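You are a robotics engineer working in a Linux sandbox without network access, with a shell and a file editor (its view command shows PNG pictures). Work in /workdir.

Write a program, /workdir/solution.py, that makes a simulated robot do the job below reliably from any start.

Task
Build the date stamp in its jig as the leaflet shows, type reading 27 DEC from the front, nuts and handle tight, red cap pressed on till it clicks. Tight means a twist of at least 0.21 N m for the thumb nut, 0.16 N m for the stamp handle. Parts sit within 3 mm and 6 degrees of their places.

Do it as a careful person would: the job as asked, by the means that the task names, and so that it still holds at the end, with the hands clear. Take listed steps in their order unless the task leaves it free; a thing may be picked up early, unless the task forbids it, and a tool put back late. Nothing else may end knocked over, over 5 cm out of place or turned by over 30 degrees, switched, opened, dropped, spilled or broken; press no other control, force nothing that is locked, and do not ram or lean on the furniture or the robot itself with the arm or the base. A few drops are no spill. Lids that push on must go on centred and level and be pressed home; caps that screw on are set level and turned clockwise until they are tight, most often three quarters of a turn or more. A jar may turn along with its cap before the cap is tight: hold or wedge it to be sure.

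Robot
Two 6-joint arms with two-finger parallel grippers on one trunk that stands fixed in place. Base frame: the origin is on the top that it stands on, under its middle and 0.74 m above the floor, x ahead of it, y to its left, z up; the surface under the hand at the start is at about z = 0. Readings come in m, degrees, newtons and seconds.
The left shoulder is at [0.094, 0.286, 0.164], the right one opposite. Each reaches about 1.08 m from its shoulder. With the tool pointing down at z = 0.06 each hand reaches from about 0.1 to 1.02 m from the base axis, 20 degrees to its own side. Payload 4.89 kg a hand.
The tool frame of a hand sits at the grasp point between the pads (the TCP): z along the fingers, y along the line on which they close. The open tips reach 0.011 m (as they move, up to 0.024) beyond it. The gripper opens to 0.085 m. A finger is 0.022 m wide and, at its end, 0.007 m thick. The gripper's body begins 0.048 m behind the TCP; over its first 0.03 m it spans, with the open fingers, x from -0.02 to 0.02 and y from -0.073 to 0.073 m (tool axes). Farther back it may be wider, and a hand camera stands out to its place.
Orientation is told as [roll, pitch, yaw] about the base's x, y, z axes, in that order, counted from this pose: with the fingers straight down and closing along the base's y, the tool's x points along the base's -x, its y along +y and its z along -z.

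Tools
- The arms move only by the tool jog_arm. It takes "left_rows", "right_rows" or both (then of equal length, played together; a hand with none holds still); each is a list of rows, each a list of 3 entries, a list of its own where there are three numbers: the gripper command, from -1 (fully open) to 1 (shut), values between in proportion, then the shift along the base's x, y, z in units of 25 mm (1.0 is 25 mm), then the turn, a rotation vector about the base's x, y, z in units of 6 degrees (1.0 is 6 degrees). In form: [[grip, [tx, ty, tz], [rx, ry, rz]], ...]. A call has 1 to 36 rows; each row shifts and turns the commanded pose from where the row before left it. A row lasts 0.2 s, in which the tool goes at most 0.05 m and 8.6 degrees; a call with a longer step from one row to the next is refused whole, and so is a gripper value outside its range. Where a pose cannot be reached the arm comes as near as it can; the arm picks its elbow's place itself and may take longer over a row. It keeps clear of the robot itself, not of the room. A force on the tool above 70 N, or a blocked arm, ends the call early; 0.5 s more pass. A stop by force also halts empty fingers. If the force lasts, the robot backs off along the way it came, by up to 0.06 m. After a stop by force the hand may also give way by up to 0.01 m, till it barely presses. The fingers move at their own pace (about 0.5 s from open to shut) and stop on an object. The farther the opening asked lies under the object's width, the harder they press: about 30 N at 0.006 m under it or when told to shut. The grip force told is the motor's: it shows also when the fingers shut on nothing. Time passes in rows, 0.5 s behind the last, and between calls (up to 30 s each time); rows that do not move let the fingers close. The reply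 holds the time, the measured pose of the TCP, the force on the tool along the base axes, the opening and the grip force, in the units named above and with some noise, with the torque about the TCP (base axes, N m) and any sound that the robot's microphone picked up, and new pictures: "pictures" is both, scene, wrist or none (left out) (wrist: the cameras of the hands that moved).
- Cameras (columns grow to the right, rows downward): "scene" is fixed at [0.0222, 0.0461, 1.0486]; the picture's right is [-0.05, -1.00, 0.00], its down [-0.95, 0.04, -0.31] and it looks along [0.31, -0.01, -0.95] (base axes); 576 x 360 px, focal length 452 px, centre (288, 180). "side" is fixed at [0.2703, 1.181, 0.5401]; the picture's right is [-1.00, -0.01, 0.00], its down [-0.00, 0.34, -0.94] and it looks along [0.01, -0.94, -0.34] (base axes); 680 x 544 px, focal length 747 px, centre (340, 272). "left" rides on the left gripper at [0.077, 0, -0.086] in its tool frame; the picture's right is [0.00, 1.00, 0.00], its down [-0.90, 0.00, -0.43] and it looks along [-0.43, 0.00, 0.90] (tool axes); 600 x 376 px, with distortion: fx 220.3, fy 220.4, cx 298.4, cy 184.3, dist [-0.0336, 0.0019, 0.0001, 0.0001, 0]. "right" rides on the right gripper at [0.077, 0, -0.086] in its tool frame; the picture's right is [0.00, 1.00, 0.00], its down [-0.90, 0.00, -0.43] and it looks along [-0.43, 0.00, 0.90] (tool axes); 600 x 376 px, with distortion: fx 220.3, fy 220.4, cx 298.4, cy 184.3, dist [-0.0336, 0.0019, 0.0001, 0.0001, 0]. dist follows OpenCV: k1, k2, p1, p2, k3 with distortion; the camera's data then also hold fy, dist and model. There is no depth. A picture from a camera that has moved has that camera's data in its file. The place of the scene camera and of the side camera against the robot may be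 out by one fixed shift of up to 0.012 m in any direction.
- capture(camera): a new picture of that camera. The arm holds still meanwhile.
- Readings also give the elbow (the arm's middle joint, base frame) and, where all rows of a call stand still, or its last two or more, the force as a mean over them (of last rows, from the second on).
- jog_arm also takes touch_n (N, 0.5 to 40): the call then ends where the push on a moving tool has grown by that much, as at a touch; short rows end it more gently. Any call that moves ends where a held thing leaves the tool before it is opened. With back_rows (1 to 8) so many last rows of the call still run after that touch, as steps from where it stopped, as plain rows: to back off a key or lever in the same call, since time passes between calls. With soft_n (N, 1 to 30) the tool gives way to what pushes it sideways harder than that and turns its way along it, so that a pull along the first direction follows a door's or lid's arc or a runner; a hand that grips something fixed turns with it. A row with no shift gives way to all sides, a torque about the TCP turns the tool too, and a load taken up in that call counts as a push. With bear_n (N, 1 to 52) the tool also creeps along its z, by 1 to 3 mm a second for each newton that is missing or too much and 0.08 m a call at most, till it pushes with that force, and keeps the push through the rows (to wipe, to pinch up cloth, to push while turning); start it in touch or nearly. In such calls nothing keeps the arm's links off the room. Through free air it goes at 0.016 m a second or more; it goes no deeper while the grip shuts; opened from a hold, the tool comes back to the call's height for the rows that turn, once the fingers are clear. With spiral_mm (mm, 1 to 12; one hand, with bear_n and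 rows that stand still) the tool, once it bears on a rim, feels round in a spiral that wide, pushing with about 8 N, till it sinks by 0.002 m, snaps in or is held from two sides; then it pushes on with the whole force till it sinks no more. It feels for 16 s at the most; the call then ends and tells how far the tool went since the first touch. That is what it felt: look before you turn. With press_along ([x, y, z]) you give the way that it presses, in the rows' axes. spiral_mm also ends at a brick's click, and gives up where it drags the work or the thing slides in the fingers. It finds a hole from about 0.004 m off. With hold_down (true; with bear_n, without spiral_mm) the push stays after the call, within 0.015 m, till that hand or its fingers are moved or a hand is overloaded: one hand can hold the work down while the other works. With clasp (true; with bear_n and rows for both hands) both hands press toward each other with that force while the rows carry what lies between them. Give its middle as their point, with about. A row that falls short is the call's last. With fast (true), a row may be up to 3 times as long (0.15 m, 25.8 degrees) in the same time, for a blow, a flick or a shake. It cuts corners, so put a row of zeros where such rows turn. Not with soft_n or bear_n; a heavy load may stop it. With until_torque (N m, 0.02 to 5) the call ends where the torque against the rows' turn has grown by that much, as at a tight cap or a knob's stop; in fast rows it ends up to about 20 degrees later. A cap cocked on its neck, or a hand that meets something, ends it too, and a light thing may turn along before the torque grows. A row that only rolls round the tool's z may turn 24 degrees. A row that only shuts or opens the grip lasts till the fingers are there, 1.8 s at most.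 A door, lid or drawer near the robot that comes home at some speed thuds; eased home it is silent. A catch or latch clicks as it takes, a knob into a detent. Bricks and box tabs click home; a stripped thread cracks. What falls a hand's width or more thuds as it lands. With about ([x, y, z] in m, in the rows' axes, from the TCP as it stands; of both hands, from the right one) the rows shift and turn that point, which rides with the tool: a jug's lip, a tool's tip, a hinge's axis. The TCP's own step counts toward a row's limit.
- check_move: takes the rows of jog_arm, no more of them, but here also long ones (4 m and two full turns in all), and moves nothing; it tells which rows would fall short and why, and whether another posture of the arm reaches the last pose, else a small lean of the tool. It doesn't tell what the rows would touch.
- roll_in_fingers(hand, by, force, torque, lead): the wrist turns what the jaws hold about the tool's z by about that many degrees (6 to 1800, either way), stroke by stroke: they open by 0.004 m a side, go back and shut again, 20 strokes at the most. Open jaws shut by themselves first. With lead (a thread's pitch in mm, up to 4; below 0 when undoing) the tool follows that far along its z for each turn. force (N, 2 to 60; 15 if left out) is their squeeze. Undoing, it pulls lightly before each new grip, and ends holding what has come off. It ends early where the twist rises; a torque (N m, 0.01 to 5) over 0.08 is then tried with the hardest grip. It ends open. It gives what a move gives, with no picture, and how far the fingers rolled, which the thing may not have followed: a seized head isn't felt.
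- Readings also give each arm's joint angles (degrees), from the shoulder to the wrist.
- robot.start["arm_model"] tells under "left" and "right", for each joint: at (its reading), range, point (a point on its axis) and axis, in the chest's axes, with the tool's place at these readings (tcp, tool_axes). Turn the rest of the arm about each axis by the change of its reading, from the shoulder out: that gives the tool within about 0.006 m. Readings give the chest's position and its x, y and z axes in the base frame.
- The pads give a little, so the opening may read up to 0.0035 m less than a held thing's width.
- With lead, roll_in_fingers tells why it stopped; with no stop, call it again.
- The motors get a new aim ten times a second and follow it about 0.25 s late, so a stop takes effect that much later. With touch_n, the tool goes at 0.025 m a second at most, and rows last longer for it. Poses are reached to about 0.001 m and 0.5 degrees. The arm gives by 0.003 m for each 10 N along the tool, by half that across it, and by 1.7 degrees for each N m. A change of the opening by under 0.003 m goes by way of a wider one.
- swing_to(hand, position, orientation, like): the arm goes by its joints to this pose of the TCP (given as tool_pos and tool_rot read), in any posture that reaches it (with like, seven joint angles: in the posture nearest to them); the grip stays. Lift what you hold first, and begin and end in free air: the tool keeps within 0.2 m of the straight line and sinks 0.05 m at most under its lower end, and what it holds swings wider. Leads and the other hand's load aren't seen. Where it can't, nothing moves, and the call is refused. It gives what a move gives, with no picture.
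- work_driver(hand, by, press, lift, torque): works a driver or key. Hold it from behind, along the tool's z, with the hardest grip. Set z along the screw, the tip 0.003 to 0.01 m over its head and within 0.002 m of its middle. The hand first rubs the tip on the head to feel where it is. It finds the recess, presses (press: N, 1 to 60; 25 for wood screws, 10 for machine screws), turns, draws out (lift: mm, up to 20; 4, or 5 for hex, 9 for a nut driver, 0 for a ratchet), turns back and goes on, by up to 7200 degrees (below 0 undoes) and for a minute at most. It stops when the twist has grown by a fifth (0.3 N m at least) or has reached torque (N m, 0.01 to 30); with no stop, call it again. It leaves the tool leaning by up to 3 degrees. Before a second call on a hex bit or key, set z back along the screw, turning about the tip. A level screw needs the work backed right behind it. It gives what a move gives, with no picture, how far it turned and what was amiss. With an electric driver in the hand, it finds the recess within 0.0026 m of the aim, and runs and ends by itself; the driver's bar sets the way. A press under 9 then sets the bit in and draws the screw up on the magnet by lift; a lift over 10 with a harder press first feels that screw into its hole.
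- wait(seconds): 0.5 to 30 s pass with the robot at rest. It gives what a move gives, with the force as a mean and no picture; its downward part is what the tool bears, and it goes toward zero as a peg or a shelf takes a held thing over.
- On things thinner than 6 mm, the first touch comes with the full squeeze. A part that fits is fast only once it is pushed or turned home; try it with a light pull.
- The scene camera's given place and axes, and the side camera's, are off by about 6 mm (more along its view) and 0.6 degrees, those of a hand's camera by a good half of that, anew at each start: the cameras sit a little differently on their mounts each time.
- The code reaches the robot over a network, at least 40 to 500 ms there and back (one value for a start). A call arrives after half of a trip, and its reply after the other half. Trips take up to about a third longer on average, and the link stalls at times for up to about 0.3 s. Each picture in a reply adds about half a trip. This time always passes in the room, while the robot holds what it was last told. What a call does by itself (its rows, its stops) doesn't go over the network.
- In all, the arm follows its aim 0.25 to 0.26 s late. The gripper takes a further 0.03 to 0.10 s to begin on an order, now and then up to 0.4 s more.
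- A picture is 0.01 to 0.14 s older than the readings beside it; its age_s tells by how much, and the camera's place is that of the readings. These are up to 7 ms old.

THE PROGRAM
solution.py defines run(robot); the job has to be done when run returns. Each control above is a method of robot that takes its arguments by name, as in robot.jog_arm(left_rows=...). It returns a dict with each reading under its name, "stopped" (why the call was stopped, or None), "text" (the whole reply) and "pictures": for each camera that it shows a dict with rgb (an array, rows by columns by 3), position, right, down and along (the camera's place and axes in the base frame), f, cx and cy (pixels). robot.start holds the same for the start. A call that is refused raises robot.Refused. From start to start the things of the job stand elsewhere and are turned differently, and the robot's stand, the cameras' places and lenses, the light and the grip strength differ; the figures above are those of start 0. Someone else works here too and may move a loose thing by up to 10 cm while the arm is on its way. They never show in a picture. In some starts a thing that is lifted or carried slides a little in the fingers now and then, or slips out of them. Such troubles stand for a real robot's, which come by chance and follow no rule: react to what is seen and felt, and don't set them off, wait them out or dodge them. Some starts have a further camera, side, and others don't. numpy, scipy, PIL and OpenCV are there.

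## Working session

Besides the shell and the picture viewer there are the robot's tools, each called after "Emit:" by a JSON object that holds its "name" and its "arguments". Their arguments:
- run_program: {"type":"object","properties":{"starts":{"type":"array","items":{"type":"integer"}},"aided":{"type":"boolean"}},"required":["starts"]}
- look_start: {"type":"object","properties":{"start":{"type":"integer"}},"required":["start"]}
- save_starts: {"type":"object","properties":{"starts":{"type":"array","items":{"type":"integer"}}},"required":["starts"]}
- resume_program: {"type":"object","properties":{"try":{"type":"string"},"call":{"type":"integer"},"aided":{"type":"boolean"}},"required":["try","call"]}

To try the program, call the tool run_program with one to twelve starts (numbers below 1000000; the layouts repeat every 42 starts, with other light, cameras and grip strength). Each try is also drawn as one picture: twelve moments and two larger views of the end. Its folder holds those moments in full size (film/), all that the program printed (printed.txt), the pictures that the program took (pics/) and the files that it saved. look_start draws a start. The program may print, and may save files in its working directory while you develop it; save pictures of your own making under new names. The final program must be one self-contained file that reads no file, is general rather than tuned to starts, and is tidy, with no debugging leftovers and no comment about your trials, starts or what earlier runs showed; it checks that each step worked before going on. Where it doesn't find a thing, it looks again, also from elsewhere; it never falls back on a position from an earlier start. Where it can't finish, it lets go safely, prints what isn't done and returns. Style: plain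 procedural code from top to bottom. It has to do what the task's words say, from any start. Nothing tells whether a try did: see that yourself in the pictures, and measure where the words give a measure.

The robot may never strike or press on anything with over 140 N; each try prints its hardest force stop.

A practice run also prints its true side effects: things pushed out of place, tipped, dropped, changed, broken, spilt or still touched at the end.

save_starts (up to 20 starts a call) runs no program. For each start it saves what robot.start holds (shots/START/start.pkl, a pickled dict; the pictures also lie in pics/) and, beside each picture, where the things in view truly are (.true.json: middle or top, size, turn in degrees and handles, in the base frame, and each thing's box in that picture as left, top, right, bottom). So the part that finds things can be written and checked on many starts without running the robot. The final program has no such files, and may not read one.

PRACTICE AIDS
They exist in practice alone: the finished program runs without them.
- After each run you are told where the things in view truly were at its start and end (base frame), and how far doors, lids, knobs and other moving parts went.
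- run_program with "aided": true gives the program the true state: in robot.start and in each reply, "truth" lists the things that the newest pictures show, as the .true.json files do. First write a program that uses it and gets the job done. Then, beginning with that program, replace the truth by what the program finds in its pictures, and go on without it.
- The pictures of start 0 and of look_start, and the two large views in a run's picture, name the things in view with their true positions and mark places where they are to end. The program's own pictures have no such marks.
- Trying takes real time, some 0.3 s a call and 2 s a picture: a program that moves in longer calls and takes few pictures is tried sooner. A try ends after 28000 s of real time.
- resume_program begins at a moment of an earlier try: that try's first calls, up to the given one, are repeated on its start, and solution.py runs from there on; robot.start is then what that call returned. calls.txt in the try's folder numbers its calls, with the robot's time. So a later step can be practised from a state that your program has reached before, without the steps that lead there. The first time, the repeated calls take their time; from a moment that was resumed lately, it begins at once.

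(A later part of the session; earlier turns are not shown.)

Emit:
{"name": "resume_program", "arguments": {"try": "039_start280", "call": 707}}

```text
start 280: the program ran to its end; ended at 1282 s after 164 calls; force stops 0; side effects: none; picture: runs/041_start280/film.png
truly, at the start (base frame, m): type block letter c middle [0.18, 0.247, 0.026], turned -90.0 degrees; type block seven middle [0.272, 0.303, 0.02], turned 53.0 degrees; type block letter e middle [0.18, 0.133, 0.026], turned -90.0 degrees; type block two middle [0.333, 0.187, 0.02], turned -69.0 degrees; type block letter d middle [0.24, 0.171, 0.026], turned -90.0 degrees; stamp top plate middle [0.287, -0.018, 0.011], turned 88.0 degrees; thumb nut middle [0.161, -0.239, 0.016], turned -154.0 degrees; thumb nut middle [0.168, -0.298, 0.016], turned 58.0 degrees; stamp handle middle [0.18, -0.365, 0.045], turned -90.0 degrees; red handle cap middle [0.17, -0.461, 0.012], turned -66.0 degrees; green staff t-shirt middle [0.457, 0.093, 0.044]; date stamp leaflet middle [0.471, -0.296, 0.133], turned -87.0 degrees; type block five middle [0.24, 0.133, 0.026], turned -90.0 degrees; type block letter n middle [0.24, 0.209, 0.026], turned -90.0 degrees; type case middle [0.21, 0.19, 0.013], turned -90.0 degrees; type block one middle [0.18, 0.171, 0.026], turned -90.0 degrees
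truly, at the end (base frame, m): type block letter c middle [0.21, -0.108, 0.034], turned -90.0 degrees; type block seven middle [0.21, -0.026, 0.034], turned -90.0 degrees; type block letter e middle [0.21, -0.085, 0.034], turned -90.0 degrees; type block two middle [0.209, -0.003, 0.034], turned -90.0 degrees; type block letter d middle [0.21, -0.06, 0.034], turned -90.0 degrees; stamp top plate middle [0.209, -0.054, 0.072], turned 90.0 degrees; thumb nut middle [0.209, 0.026, 0.068], turned -58.0 degrees; thumb nut middle [0.073, 0.081, 0.013], turned 67.0 degrees; stamp handle middle [0.188, -0.388, 0.045], turned -109.0 degrees; red handle cap middle [0.208, -0.055, 0.082], turned 52.0 degrees; stamp frame middle [0.209, -0.056, 0.048], turned -90.0 degrees; blue stamp jig middle [0.21, -0.055, 0.014], turned -90.0 degrees; type block five middle [0.24, 0.134, 0.026], turned -90.0 degrees; type block one middle [0.18, 0.172, 0.026], turned -90.0 degrees; type case middle [0.209, 0.191, 0.013], turned -90.0 degrees; type block letter n middle [0.239, 0.21, 0.026], turned -90.0 degrees
red cap: no hand gets at the cap; looking again
red cap: the cap has moved; looking again
Traceback (most recent call last):
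  File "solution.py", line 2063, in run
    if len(RESUME) > 2: globals().update(job=job, seats=seats, first=first); exec(open("/workdir/" + RESUME[2]).read(), globals())
                                                                             ~~~~^^^^^^^^^^^^^^^^^^^^^^^^^^^^^^^^^^^^^^^^^^^^^^^^^
  File "<string>", line 3, in <module>
  File "solution.py", line 1991, in g
    try: r = f(*a, **k)
             ~^^^^^^^^^
  File "solution.py", line 1930, in take_step
    install(job, seat)
    ~~~~~~~^^^^^^^^^^^
  File "solution.py", line 1991, in g
    try: r = f(*a, **k)
             ~^^^^^^^^^
  File "solution.py", line 1859, in install
    item["fitted"] = place_part(job, item, seat)
                     ~~~~~~~~~~^^^^^^^^^^^^^^^^^
  File "solution.py", line 1837, in place_part
    return sits_right(job, item, seat, look_closely(job, hand, item, tool(job, hand))) and fast
           ~~~~~~~~~~^^^^^^^^^^^^^^^^^^^^^^^^^^^^^^^^^^^^^^^^^^^^^^^^^^^^^^^^^^^^^^^^^
  File "solution.py", line 1994, in g
    if after: after(r, _tm.process_time() - t, *a, **k)
              ~~~~~^^^^^^^^^^^^^^^^^^^^^^^^^^^^^^^^^^^^
  File "solution.py", line 2035, in _a_sits
    def _a_sits(r, dt, job, it, seat, views): globals()['offset_from'] = _L['of']; _p(' sits_right v%s' % [x.get('n') for x in views], r, np.array(_L['offs'][-1]), _err(it))
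                                                                                                                                                   ~~~~~~~~~~^^^^
IndexError: list index out of range
```

Emit:
{"name": "resume_program", "arguments": {"try": "039_start280", "call": 707}}

```text
start 280: the program ran to its end; ended at 1305 s after 182 calls; force stops 0; side effects: none; picture: runs/042_start280/film.png
truly, at the start (base frame, m): type block letter c middle [0.18, 0.247, 0.026], turned -90.0 degrees; type block seven middle [0.272, 0.303, 0.02], turned 53.0 degrees; type block letter e middle [0.18, 0.133, 0.026], turned -90.0 degrees; type block two middle [0.333, 0.187, 0.02], turned -69.0 degrees; type block letter d middle [0.24, 0.171, 0.026], turned -90.0 degrees; stamp top plate middle [0.287, -0.018, 0.011], turned 88.0 degrees; thumb nut middle [0.161, -0.239, 0.016], turned -154.0 degrees; thumb nut middle [0.168, -0.298, 0.016], turned 58.0 degrees; stamp handle middle [0.18, -0.365, 0.045], turned -90.0 degrees; red handle cap middle [0.17, -0.461, 0.012], turned -66.0 degrees; green staff t-shirt middle [0.457, 0.093, 0.044]; date stamp leaflet middle [0.471, -0.296, 0.133], turned -87.0 degrees; type block five middle [0.24, 0.133, 0.026], turned -90.0 degrees; type block letter n middle [0.24, 0.209, 0.026], turned -90.0 degrees; type case middle [0.21, 0.19, 0.013], turned -90.0 degrees; type block one middle [0.18, 0.171, 0.026], turned -90.0 degrees
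truly, at the end (base frame, m): type block letter c middle [0.21, -0.108, 0.034], turned -90.0 degrees; type block seven middle [0.21, -0.026, 0.034], turned -90.0 degrees; type block letter e middle [0.21, -0.084, 0.034], turned -90.0 degrees; type block two middle [0.21, -0.003, 0.034], turned -90.0 degrees; type block letter d middle [0.21, -0.06, 0.034], turned -90.0 degrees; stamp top plate middle [0.21, -0.054, 0.072], turned 90.0 degrees; thumb nut middle [0.21, 0.027, 0.068], turned -58.0 degrees; thumb nut middle [0.073, 0.081, 0.013], turned 67.0 degrees; stamp handle middle [0.187, -0.376, 0.045], turned -102.0 degrees; red handle cap middle [0.209, -0.054, 0.082], turned 49.0 degrees; stamp frame middle [0.21, -0.055, 0.048], turned -90.0 degrees; blue stamp jig middle [0.21, -0.055, 0.014], turned -90.0 degrees; type block five middle [0.24, 0.134, 0.026], turned -90.0 degrees; type block one middle [0.18, 0.172, 0.026], turned -90.0 degrees; type case middle [0.209, 0.191, 0.013], turned -90.0 degrees; type block letter n middle [0.239, 0.21, 0.026], turned -90.0 degrees
red cap: no hand gets at the cap; looking again
red cap: the cap has moved; looking again
red cap: the fingers met something on the way to the cap; looking again
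Traceback (most recent call last):
  File "solution.py", line 2063, in run
    if len(RESUME) > 2: globals().update(job=job, seats=seats, first=first); exec(open("/workdir/" + RESUME[2]).read(), globals())
                                                                             ~~~~^^^^^^^^^^^^^^^^^^^^^^^^^^^^^^^^^^^^^^^^^^^^^^^^^
  File "<string>", line 3, in <module>
  File "solution.py", line 1991, in g
    try: r = f(*a, **k)
             ~^^^^^^^^^
  File "solution.py", line 1930, in take_step
    install(job, seat)
    ~~~~~~~^^^^^^^^^^^
  File "solution.py", line 1991, in g
    try: r = f(*a, **k)
             ~^^^^^^^^^
  File "solution.py", line 1859, in install
    item["fitted"] = place_part(job, item, seat)
                     ~~~~~~~~~~^^^^^^^^^^^^^^^^^
  File "solution.py", line 1837, in place_part
    return sits_right(job, item, seat, look_closely(job, hand, item, tool(job, hand))) and fast
           ~~~~~~~~~~^^^^^^^^^^^^^^^^^^^^^^^^^^^^^^^^^^^^^^^^^^^^^^^^^^^^^^^^^^^^^^^^^
  File "solution.py", line 1994, in g
    if after: after(r, _tm.process_time() - t, *a, **k)
              ~~~~~^^^^^^^^^^^^^^^^^^^^^^^^^^^^^^^^^^^^
  File "solution.py", line 2035, in _a_sits
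    def _a_sits(r, dt, job, it, seat, views): globals()['offset_from'] = _L['of']; _p(' sits_right v%s' % [x.get('n') for x in views], r, np.array(_L['offs'][-1]), _err(it))
                                                                                                                                                   ~~~~~~~~~~^^^^
IndexError: list index out of range
```

Emit:
{"name": "resume_program", "arguments": {"try": "039_start280", "call": 707}}

```text
start 280: the program ran to its end; ended at 1929 s after 483 calls; force stops 0; side effects: none; picture: runs/043_start280/film.png
truly, at the start (base frame, m): type block letter c middle [0.18, 0.247, 0.026], turned -90.0 degrees; type block seven middle [0.272, 0.303, 0.02], turned 53.0 degrees; type block letter e middle [0.18, 0.133, 0.026], turned -90.0 degrees; type block two middle [0.333, 0.187, 0.02], turned -69.0 degrees; type block letter d middle [0.24, 0.171, 0.026], turned -90.0 degrees; stamp top plate middle [0.287, -0.018, 0.011], turned 88.0 degrees; thumb nut middle [0.161, -0.239, 0.016], turned -154.0 degrees; thumb nut middle [0.168, -0.298, 0.016], turned 58.0 degrees; stamp handle middle [0.18, -0.365, 0.045], turned -90.0 degrees; red handle cap middle [0.17, -0.461, 0.012], turned -66.0 degrees; green staff t-shirt middle [0.457, 0.093, 0.044]; date stamp leaflet middle [0.471, -0.296, 0.133], turned -87.0 degrees; type block five middle [0.24, 0.133, 0.026], turned -90.0 degrees; type block letter n middle [0.24, 0.209, 0.026], turned -90.0 degrees; type case middle [0.21, 0.19, 0.013], turned -90.0 degrees; type block one middle [0.18, 0.171, 0.026], turned -90.0 degrees
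truly, at the end (base frame, m): type block letter c middle [0.21, -0.108, 0.034], turned -90.0 degrees; type block seven middle [0.21, -0.026, 0.034], turned -90.0 degrees; type block letter e middle [0.21, -0.084, 0.034], turned -90.0 degrees; type block two middle [0.21, -0.003, 0.034], turned -90.0 degrees; type block letter d middle [0.21, -0.06, 0.034], turned -90.0 degrees; stamp top plate middle [0.21, -0.053, 0.072], turned 90.0 degrees; thumb nut middle [0.21, 0.027, 0.068], turned -58.0 degrees; thumb nut middle [0.073, 0.081, 0.013], turned 67.0 degrees; stamp handle middle [0.187, -0.389, 0.045], turned -101.0 degrees; red handle cap middle [0.182, -0.49, 0.008], turned -65.0 degrees; date stamp leaflet middle [0.471, -0.296, 0.133], turned -87.0 degrees; stamp parts board middle [0.216, -0.358, 0.011], turned -89.0 degrees; type block letter n middle [0.239, 0.21, 0.026], turned -90.0 degrees; type case middle [0.209, 0.191, 0.013], turned -90.0 degrees; type block one middle [0.18, 0.172, 0.026], turned -90.0 degrees
truly, parts that move: door lever turns from 0 (shut) to 40 (open) degrees: -0 at the start, -0 to -0 on the way, -0 at the end
p jog_arm {} stopped in row 12 (right hand): the arm was blocked (upper arm on something heard None F [0.3, -0.5, -0.5] Tz -0.01 z 1
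[757 1135s] grasp raised no hand gets at the cap
[797 1187s]  plan cpu 1.0 right direct=False plain=False w31 open47 cost19.4 lean 52 roll 42 grip [ 7.9  0.  28.5]
[799 1191s]    short: right hand would fall short: row 7 (row 7: the arm would meet the robot's body; short by 0.004 m and 0.0 degrees; no clear postu
[804 1197s] grasp raised the fingers met something on the way to the cap
[814 1204s]  plan cpu 3.2 right direct=False plain=False w31 open49 cost8.5 lean 44 roll 56 grip [-2.9  5.  27.5]
[820 1217s]  plan cpu 0.5 right direct=False plain=False w31 open49 cost10.4 lean 35 roll 39 grip [ 1.8 10.  25.8]
[827 1227s]  grasp width 31.5 in_hand [-16.   -0.   22.2]
[841 1253s]  plan cpu 1.2 right direct=False plain=False w31 open49 cost14.4 lean 38 roll 41 grip [ 1.8 10.  25.8]
[848 1263s]  grasp width 31.9 in_hand [-15.6  -0.   23.9]
[853 1272s]    stop jog_arm {'touch_n': 4} stopped in row 9 (right hand): the arm was blocked (upper arm on something  heard None F [1.1, 0.4, 0.0] Tz
[855 1276s]    stop jog_arm {} stopped in row 4 (right hand): the arm was blocked (upper arm on something  heard None F [0.3, 0.5, -0.1] Tz 0.0 z 44.0
[856 1280s]  plan cpu 0.7 right direct=False plain=False w31 open49 cost10.2 lean 32 roll 44 grip [-1.8 10.  25.8]
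[858 1280s]    stop jog_arm {} stopped in row 2 (right hand): the arm was blocked (upper arm on something  heard None F [-0.7, 0.4, -1.2] Tz 0.0 z 45.
[864 1295s]  plan cpu 1.0 right direct=False plain=False w31 open49 cost10.3 lean 35 roll 19 grip [ 1.3  7.1 27.3]
[870 1304s] grasp raised the fingers met something on the way to the cap
[906 1332s]  plan cpu 2.2 right direct=False plain=False w31 open47 cost13.3 lean 36 roll 70 grip [ 8.6  3.1 29.8]
[912 1348s] grasp raised no hand gets at the cap
[931 1397s] grasp raised no hand gets at the cap
[971 1471s] grasp raised no hand gets at the cap
[986 1519s] grasp raised no hand gets at the cap
[1026 1594s] grasp raised no hand gets at the cap
[1041 1642s] grasp raised no hand gets at the cap
[1079 1701s]    short: right hand would fall short: row 4, 5, 6, 7, 8, 9, 10, 11, 12, 13, 14, 15, 16, 17 (row 4: the arm would meet the robot's body; 
[1082 1706s] grasp raised no hand gets at the cap
[1097 1755s] grasp raised no hand gets at the cap
[1137 1823s] grasp raised no hand gets at the cap
[1152 1867s] grasp raised no hand gets at the cap
```

```bash
cd /workdir; ls; wc -l src/*.py; grep -n "_a_sits" -A25 layer.py | head -80
```

```text
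__pycache__
build.py
c1.py
c2.py
c3.py
cl.py
data.py
dev.py
e1.py
e2.py
ed.py
exp1.py
exp10.py
exp11.py
exp2.py
exp3.py
exp4.py
exp5.py
exp6.py
exp7.py
exp8.py
exp9.py
g1.py
g2.py
gather.py
inj1.py
k1.py
k2.py
k3.py
k4.py
k5.py
k6.py
k7.py
k8.py
k9.py
layer.py
lg.py
lib.py
mont.py
off.py
pics
runs
scene.py
shots
sl.sh
solution.py
src
src_018
src_019
src_023
src_029
src_037
src_old
start0
t1.py
t10.py
t11.py
t12.py
t13.py
t14.py
t15.py
t16.py
t17.py
t18.py
t19.py
t2.py
t20.py
t21.py
t22.py
t23.py
t24.py
t25.py
t26.py
t27.py
t28.py
t3.py
t30.py
t31.py
t32.py
t33.py
t34.py
t35.py
t36.py
t37.py
t38.py
t39.py
t4.py
t40.py
t41.py
t42.py
t43.py
t44.py
t5.py
t6.py
t7.py
t8.py
t9.py
tr.py
v
why.py
  150 src/p10_geom.py
   60 src/p20_things.py
  337 src/p30_arms.py
  130 src/p40_views.py
  170 src/p50_fit.py
   73 src/p55_signs.py
   93 src/p57_lie.py
  192 src/p60_find.py
  147 src/p70_look.py
  174 src/p80_grips.py
  418 src/p90_work.py
 1944 total
88:def _a_sits(r, dt, job, it, seat, views): globals()['offset_from'] = _L['of']; _p(' sits_right v%s' % [x.get('n') for x in views], r, np.array(_L['offs'][-1]), _err(it))
89:_wrap('sits_right', _a_sits, _b_sits)
90-_wrap('route_to', lambda r, dt, job, hand, goal, *a: (r is None or dt > 3) and _p('   route', hand, goal[:3, 3], r and len(r), 'cpu %.1f' % dt))
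91-def _b_step(job, seats, seat):
92-    _p('==== step', seat['name'], 'real %.0f cpu %.0f' % (_tm.time() - _L['t0'], _tm.process_time()))
93-    ix = lambda v: next(i for i, t in enumerate(job['things']) if t is v)
94-    _L['states'].append((seat['name'], _L['calls'], _slim(job), [{k: ix(v) if k in ('base', 'part') else v for k, v in s.items()} for s in seats])); _save()
95-_wrap('take_step', None, _b_step)
96-_wrap('install', None, lambda job, seat: _p('== install', seat['name']))
97-def _save(): _pk.dump({'views': _L['views'], 'states': _L['states']}, open('log.pkl', 'wb'))
98-def _restore(job, blob):
99-    st = _pk.loads(blob); st['things'] = [dict(t, shape=SHAPES.get(t['kind'], t['shape'])) for t in st['things']]
100-    st['held'] = {h: None if i is None else st['things'][i] for h, i in st.pop('held_i').items()}
101-    job.update({k: v for k, v in st.items() if k not in ('reading', 'parked')})
102-    if not all_of(job,'foot'): job['things']+=[dict(thing('foot', pose(s * (1, 1, 0))), fitted=True) for s in job['shoulder'].values()]
103-    return job
104-_run = run
105-if RESUME and RESUME[0] == 'inject':
106-    exec(open('/workdir/' + RESUME[1]).read()); RESUME = None
107-def run(robot):
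108-    try:
109-        if RESUME:
110-            name, calls, blob, seats = [s for s in _pk.load(open('/workdir/runs/%s/log.pkl' % RESUME[0], 'rb'))['states'] if s[1] == int(RESUME[1])][0]
111-            robot.start.setdefault('arm_model', _pk.load(open('/workdir/shots/0/start.pkl', 'rb'))['arm_model'])
112-            robot.start.setdefault('chest position', [0.0001, 0.0, 0.1641])
113-            job = _restore(new_job(_R(robot)), blob); _L['calls'] = calls
114-            seats = [{k: job['things'][v] if k in ('base', 'part') else v for k, v in s.items()} for s in seats]
```

```bash
cd /workdir; cat layer.py; cat build.py
```

```text
# ---- development layer: logging only ----
import pickle as _pk, time as _tm, traceback as _tb, os as _os
np.set_printoptions(suppress=True, precision=1, linewidth=200)
_L = {'calls': 0, 'truth': [], 'views': [], 'job': None, 't0': _tm.time(), 'states': []}
def _kind(n):
    for k in ('block','plate','nut','cap','handle','jig','frame','case','board','leaflet','shirt'):
        if k in n: return k
_F = open('log.txt', 'w')
def _p(*a): print('[%d %.0fs]' % (_L['calls'], _L['job']['reading']['t'] if _L['job'] else 0), *a, flush=True, file=_F)
def _err(it):
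    c = [t for t in _L['truth'] if _kind(t['name']) == it['kind']]
    if not c: return ''
    m = middle_of(it); t = min(c, key=lambda t: np.linalg.norm(np.array(t['centre']) * 1000 - m))
    o = ' ERR %s tilt %s' % (m - np.array(t['centre']) * 1000, t.get('tilt'))
    if it['kind'] in ('block', 'plate', 'frame'): o += ' dyaw %.1f' % ((np.degrees(np.arctan2(it['pose'][1, 0], it['pose'][0, 0])) - t['yaw'] + 90) % 180 - 90)
    return o
def _d(it):
    return '%s%s at %s tilt %.0f s%.2f%s' % (it['kind'], it['sign'] or '', middle_of(it), angle(it['pose'][:3, 2], UP), it.get('support', 0), ' m%.2f' % it['match'] if 'match' in it else '')
class _R:
    def __init__(s, r): s._r = r; s.start = r.start; s.Refused = r.Refused
    def __getattr__(s, n):
        def f(**k):
            _L['calls'] += 1
            try: r = getattr(s._r, n)(**k)
            except s._r.Refused as e:
                _p('REFUSED', n, str(e)[:200]); raise
            if n == 'capture' and r.get('truth'): _L['truth'] = r['truth']['things'] if isinstance(r['truth'], dict) else r['truth']
            if 'bear_n' in k: _p('   bear', {a: b for a, b in k.items() if 'rows' not in a}, {a: b for a, b in r.items() if a.startswith('left_' if 'left_rows' in k else 'right_') and a.endswith(('tool_pos', 'contact_force'))})
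            if n == 'check_move':
                if 'fall short' in r['text']: _p('   short:', r['text'][:160].replace('\n', ' '))
            elif r.get('stopped') or r.get('heard') or 'out of reach' in r['text']:
                h = k.get('hand') or k.get('camera') or ('left' if 'left_rows' in k else 'right')
                _p('   stop', n, {a: b for a, b in k.items() if 'rows' not in a}, str(r.get('stopped'))[:75], 'heard', r.get('heard'), 'F', r[h + '_contact_force'], 'Tz', r[h + '_ft_torque'][2], 'z %.1f' % (1000 * r[h + '_tool_pos'][2]), 'OOR' * ('out of reach' in r['text']), r.get('fingers rolled', ''))
            return r
        return f
def _slim(job):
    return _pk.dumps({k: v for k, v in job.items() if k != 'robot'} | {'things': [dict(t, shape=None if t['kind'] in SHAPES else t['shape']) for t in job['things']], 'held': None,
        'held_i': {h: next((i for i, t in enumerate(job['things']) if t is v), None) for h, v in job['held'].items()}, 'reading': {k: v for k, v in job['reading'].items() if k not in ('pictures', 'truth')}})
def _wrap(name, after=None, before=None):
    f = globals()[name]
    def g(*a, **k):
        t = _tm.process_time()
        if before: before(*a, **k)
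        try: r = f(*a, **k)
        except (Lost, Stuck) as e:
            _p(name, 'raised', e); raise
        if after: after(r, _tm.process_time() - t, *a, **k)
        return r
    globals()[name] = g
def _a_view(r, dt, job, hand):
    _L['views'].append({k: v for k, v in r.items() if k in ('hand', 'told', 'focal', 'centre', 'warp', 'tool', 'width')} | {'png': cv2.imencode('.png', r['rgb'])[1], 'truth': _L['truth'], 'call': _L['calls'], 'job': _slim(job)})
    r['n'] = len(_L['views']) - 1
_wrap('take_view', _a_view)
def _a_job(r, dt, robot): _L['job'] = r
_wrap('new_job', _a_job)
def _a_survey(r, dt, job):
    keep = _L['truth']; _L['truth'] = list({(t['name'], tuple(t['centre'])): t for v in _L['views'][-18:] for t in v['truth']}.values())
    _p('survey cpu %.0f' % dt, {k: round(v) for k, v in job['table'].items()}, 'views', len(_L['views']))
    for it in job['things']:
        if it['kind'] not in ('shirt', 'foot'): _p('      ', _d(it), _err(it))
    _L['truth'] = keep
_wrap('survey', _a_survey)
_wrap('calibrate', lambda r, dt, job, v: _p('calibrate %s n=%d' % (np.round([100 * judge([x], all_of(job, 'frame')[0], [])['support'] for x in v[12:]]), len(v)), [(m[:3, 3], turn_between(np.eye(4), m)) for m in job['mount'].values()]))
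_wrap('search_near', lambda r, dt, job, kind, p: _p('search_near cpu %.0f' % dt, p, [_d(it) for it in all_of(job, kind) if not it['fitted'] and np.linalg.norm(middle_of(it) - p) < 200]))
_wrap('sight', lambda r, dt, job, it, v: _p(' sight v%s' % [x.get('n') for x in v], _d(it), _err(it), 'cpu %.1f' % dt))
_wrap('confirm', lambda r, dt, job, it, v: _p(' confirm', _d(it), _err(it)))
def _a_plan(r, dt, job, it, seat, things, most=3):
    if most == 3: _p(' plan cpu %.1f' % dt, r and '%s direct=%s plain=%s w%.0f open%.0f cost%.1f lean %.0f roll %.0f grip %s' % (r['hand'], r['direct'], r['plain'], r['width'], r['opening'], r['cost'], angle(r['tool'][:3, 2], -UP), posture(job, r['hand'], r['tool'])['roll'], r['pose'][:3, 3]))
_wrap('plan_grip', _a_plan)
def _a_grasp(r, dt, job, it, seat, views): _p(' grasp', r and 'width %.1f in_hand %s' % (jaw_width(job, r['hand']), it['in_hand'][:3, 3]))
_wrap('grasp', _a_grasp)
def _b_load(job, hand, view): _L['ih'] = job['held'][hand]['in_hand']
def _a_load(r, dt, job, hand, view):
    it = job['held'][hand]; m = it['shape']['middle']
    _p('  load v%d' % view['n'], 'shift', carry(it['in_hand'], m) - carry(_L['ih'], m), 'turn', turn_between(_L['ih'], it['in_hand']), _err(it), 'Fz', job['reading'][hand + '_contact_force'][2])
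_wrap('check_load', _a_load, _b_load)
_wrap('aim_at_seat', lambda r, dt, job, hand, seat: _p('  aim', None if r is None else r[:3, 3] - tool(job, hand)[:3, 3], 'base', seat['base']['pose'][:3, 3], _err(seat['base'])))
def _b_settle(job, hand, goal, within): _L['sc'] = _L['calls']
_wrap('settle', lambda r, dt, job, hand, goal, within: _p('  settle n%d' % (_L['calls'] - _L['sc']), tool(job, hand)[:3, 3] - goal[:3, 3], turn_between(goal, tool(job, hand))), _b_settle)
_wrap('started', lambda r, dt, it, seat: offset_from(it, seat)[0] < 10 and _p('  started', r, np.array(offset_from(it, seat))))
_wrap('lower_onto', lambda r, dt, *a: _p(' lower_onto', r))
_wrap('free_roll', lambda r, dt, job, hand, it, T, way: _p('  free_roll', way, r, 'roll %.0f' % posture(job, hand, T)['roll'], job['reading'][hand + '_joint angles'][-1]))
_wrap('tighten', lambda r, dt, *a: _p(' tighten', r))
_wrap('run_down', lambda r, dt, job, plan, seat, depth: _p(' run_down %.1f' % depth, 'z %.1f' % tool(job, plan['hand'])[2, 3]))
_wrap('press_home', lambda r, dt, *a: _p(' press_home', r))
_wrap('set_down', lambda r, dt, job, hand, seat: _p(' set_down', tool(job, hand)[:3, 3], 'cpu %.1f' % dt))
def _b_sits(job, it, seat, views): _L['of'] = offset_from; _L['offs'] = []; globals()['offset_from'] = lambda *a: (_L['offs'].append(_L['of'](*a)), _L['offs'][-1])[1]
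def _a_sits(r, dt, job, it, seat, views): globals()['offset_from'] = _L['of']; _p(' sits_right v%s' % [x.get('n') for x in views], r, np.array(_L['offs'][-1]), _err(it))
_wrap('sits_right', _a_sits, _b_sits)
_wrap('route_to', lambda r, dt, job, hand, goal, *a: (r is None or dt > 3) and _p('   route', hand, goal[:3, 3], r and len(r), 'cpu %.1f' % dt))
def _b_step(job, seats, seat):
    _p('==== step', seat['name'], 'real %.0f cpu %.0f' % (_tm.time() - _L['t0'], _tm.process_time()))
    ix = lambda v: next(i for i, t in enumerate(job['things']) if t is v)
    _L['states'].append((seat['name'], _L['calls'], _slim(job), [{k: ix(v) if k in ('base', 'part') else v for k, v in s.items()} for s in seats])); _save()
_wrap('take_step', None, _b_step)
_wrap('install', None, lambda job, seat: _p('== install', seat['name']))
def _save(): _pk.dump({'views': _L['views'], 'states': _L['states']}, open('log.pkl', 'wb'))
def _restore(job, blob):
    st = _pk.loads(blob); st['things'] = [dict(t, shape=SHAPES.get(t['kind'], t['shape'])) for t in st['things']]
    st['held'] = {h: None if i is None else st['things'][i] for h, i in st.pop('held_i').items()}
    job.update({k: v for k, v in st.items() if k not in ('reading', 'parked')})
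    if not all_of(job,'foot'): job['things']+=[dict(thing('foot', pose(s * (1, 1, 0))), fitted=True) for s in job['shoulder'].values()]
    return job
_run = run
if RESUME and RESUME[0] == 'inject':
    exec(open('/workdir/' + RESUME[1]).read()); RESUME = None
def run(robot):
    try:
        if RESUME:
            name, calls, blob, seats = [s for s in _pk.load(open('/workdir/runs/%s/log.pkl' % RESUME[0], 'rb'))['states'] if s[1] == int(RESUME[1])][0]
            robot.start.setdefault('arm_model', _pk.load(open('/workdir/shots/0/start.pkl', 'rb'))['arm_model'])
            robot.start.setdefault('chest position', [0.0001, 0.0, 0.1641])
            job = _restore(new_job(_R(robot)), blob); _L['calls'] = calls
            seats = [{k: job['things'][v] if k in ('base', 'part') else v for k, v in s.items()} for s in seats]
            first = [s['name'] for s in seats].index(name)
            if len(RESUME) > 2: globals().update(job=job, seats=seats, first=first); exec(open("/workdir/" + RESUME[2]).read(), globals())
            else:
                try:
                    for seat in seats[first:]: take_step(job, seats, seat)
                except Stuck as e: print('Stopped', e)
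                let_go(job)
        else: _run(_R(robot))
    except Exception: print(_tb.format_exc())
    import resource; _p('END real %.0f cpu %.0f rss %d' % (_tm.time() - _L['t0'], _tm.process_time(), resource.getrusage(0).ru_maxrss // 1000)); _save()
import sys,glob
src=''.join(open(f).read() for f in sorted(glob.glob('/workdir/src/p*.py')))
if len(sys.argv)>1 and sys.argv[1]=='final': open('/workdir/solution.py','w').write(src)
else: open('/workdir/solution.py','w').write(src+'\n\nRESUME=%r\n'%(sys.argv[2:] if len(sys.argv)>2 else None)+open('/workdir/layer.py').read())
compile(open('/workdir/solution.py').read(),'s','exec'); print(len(src.splitlines()),'lines')
```

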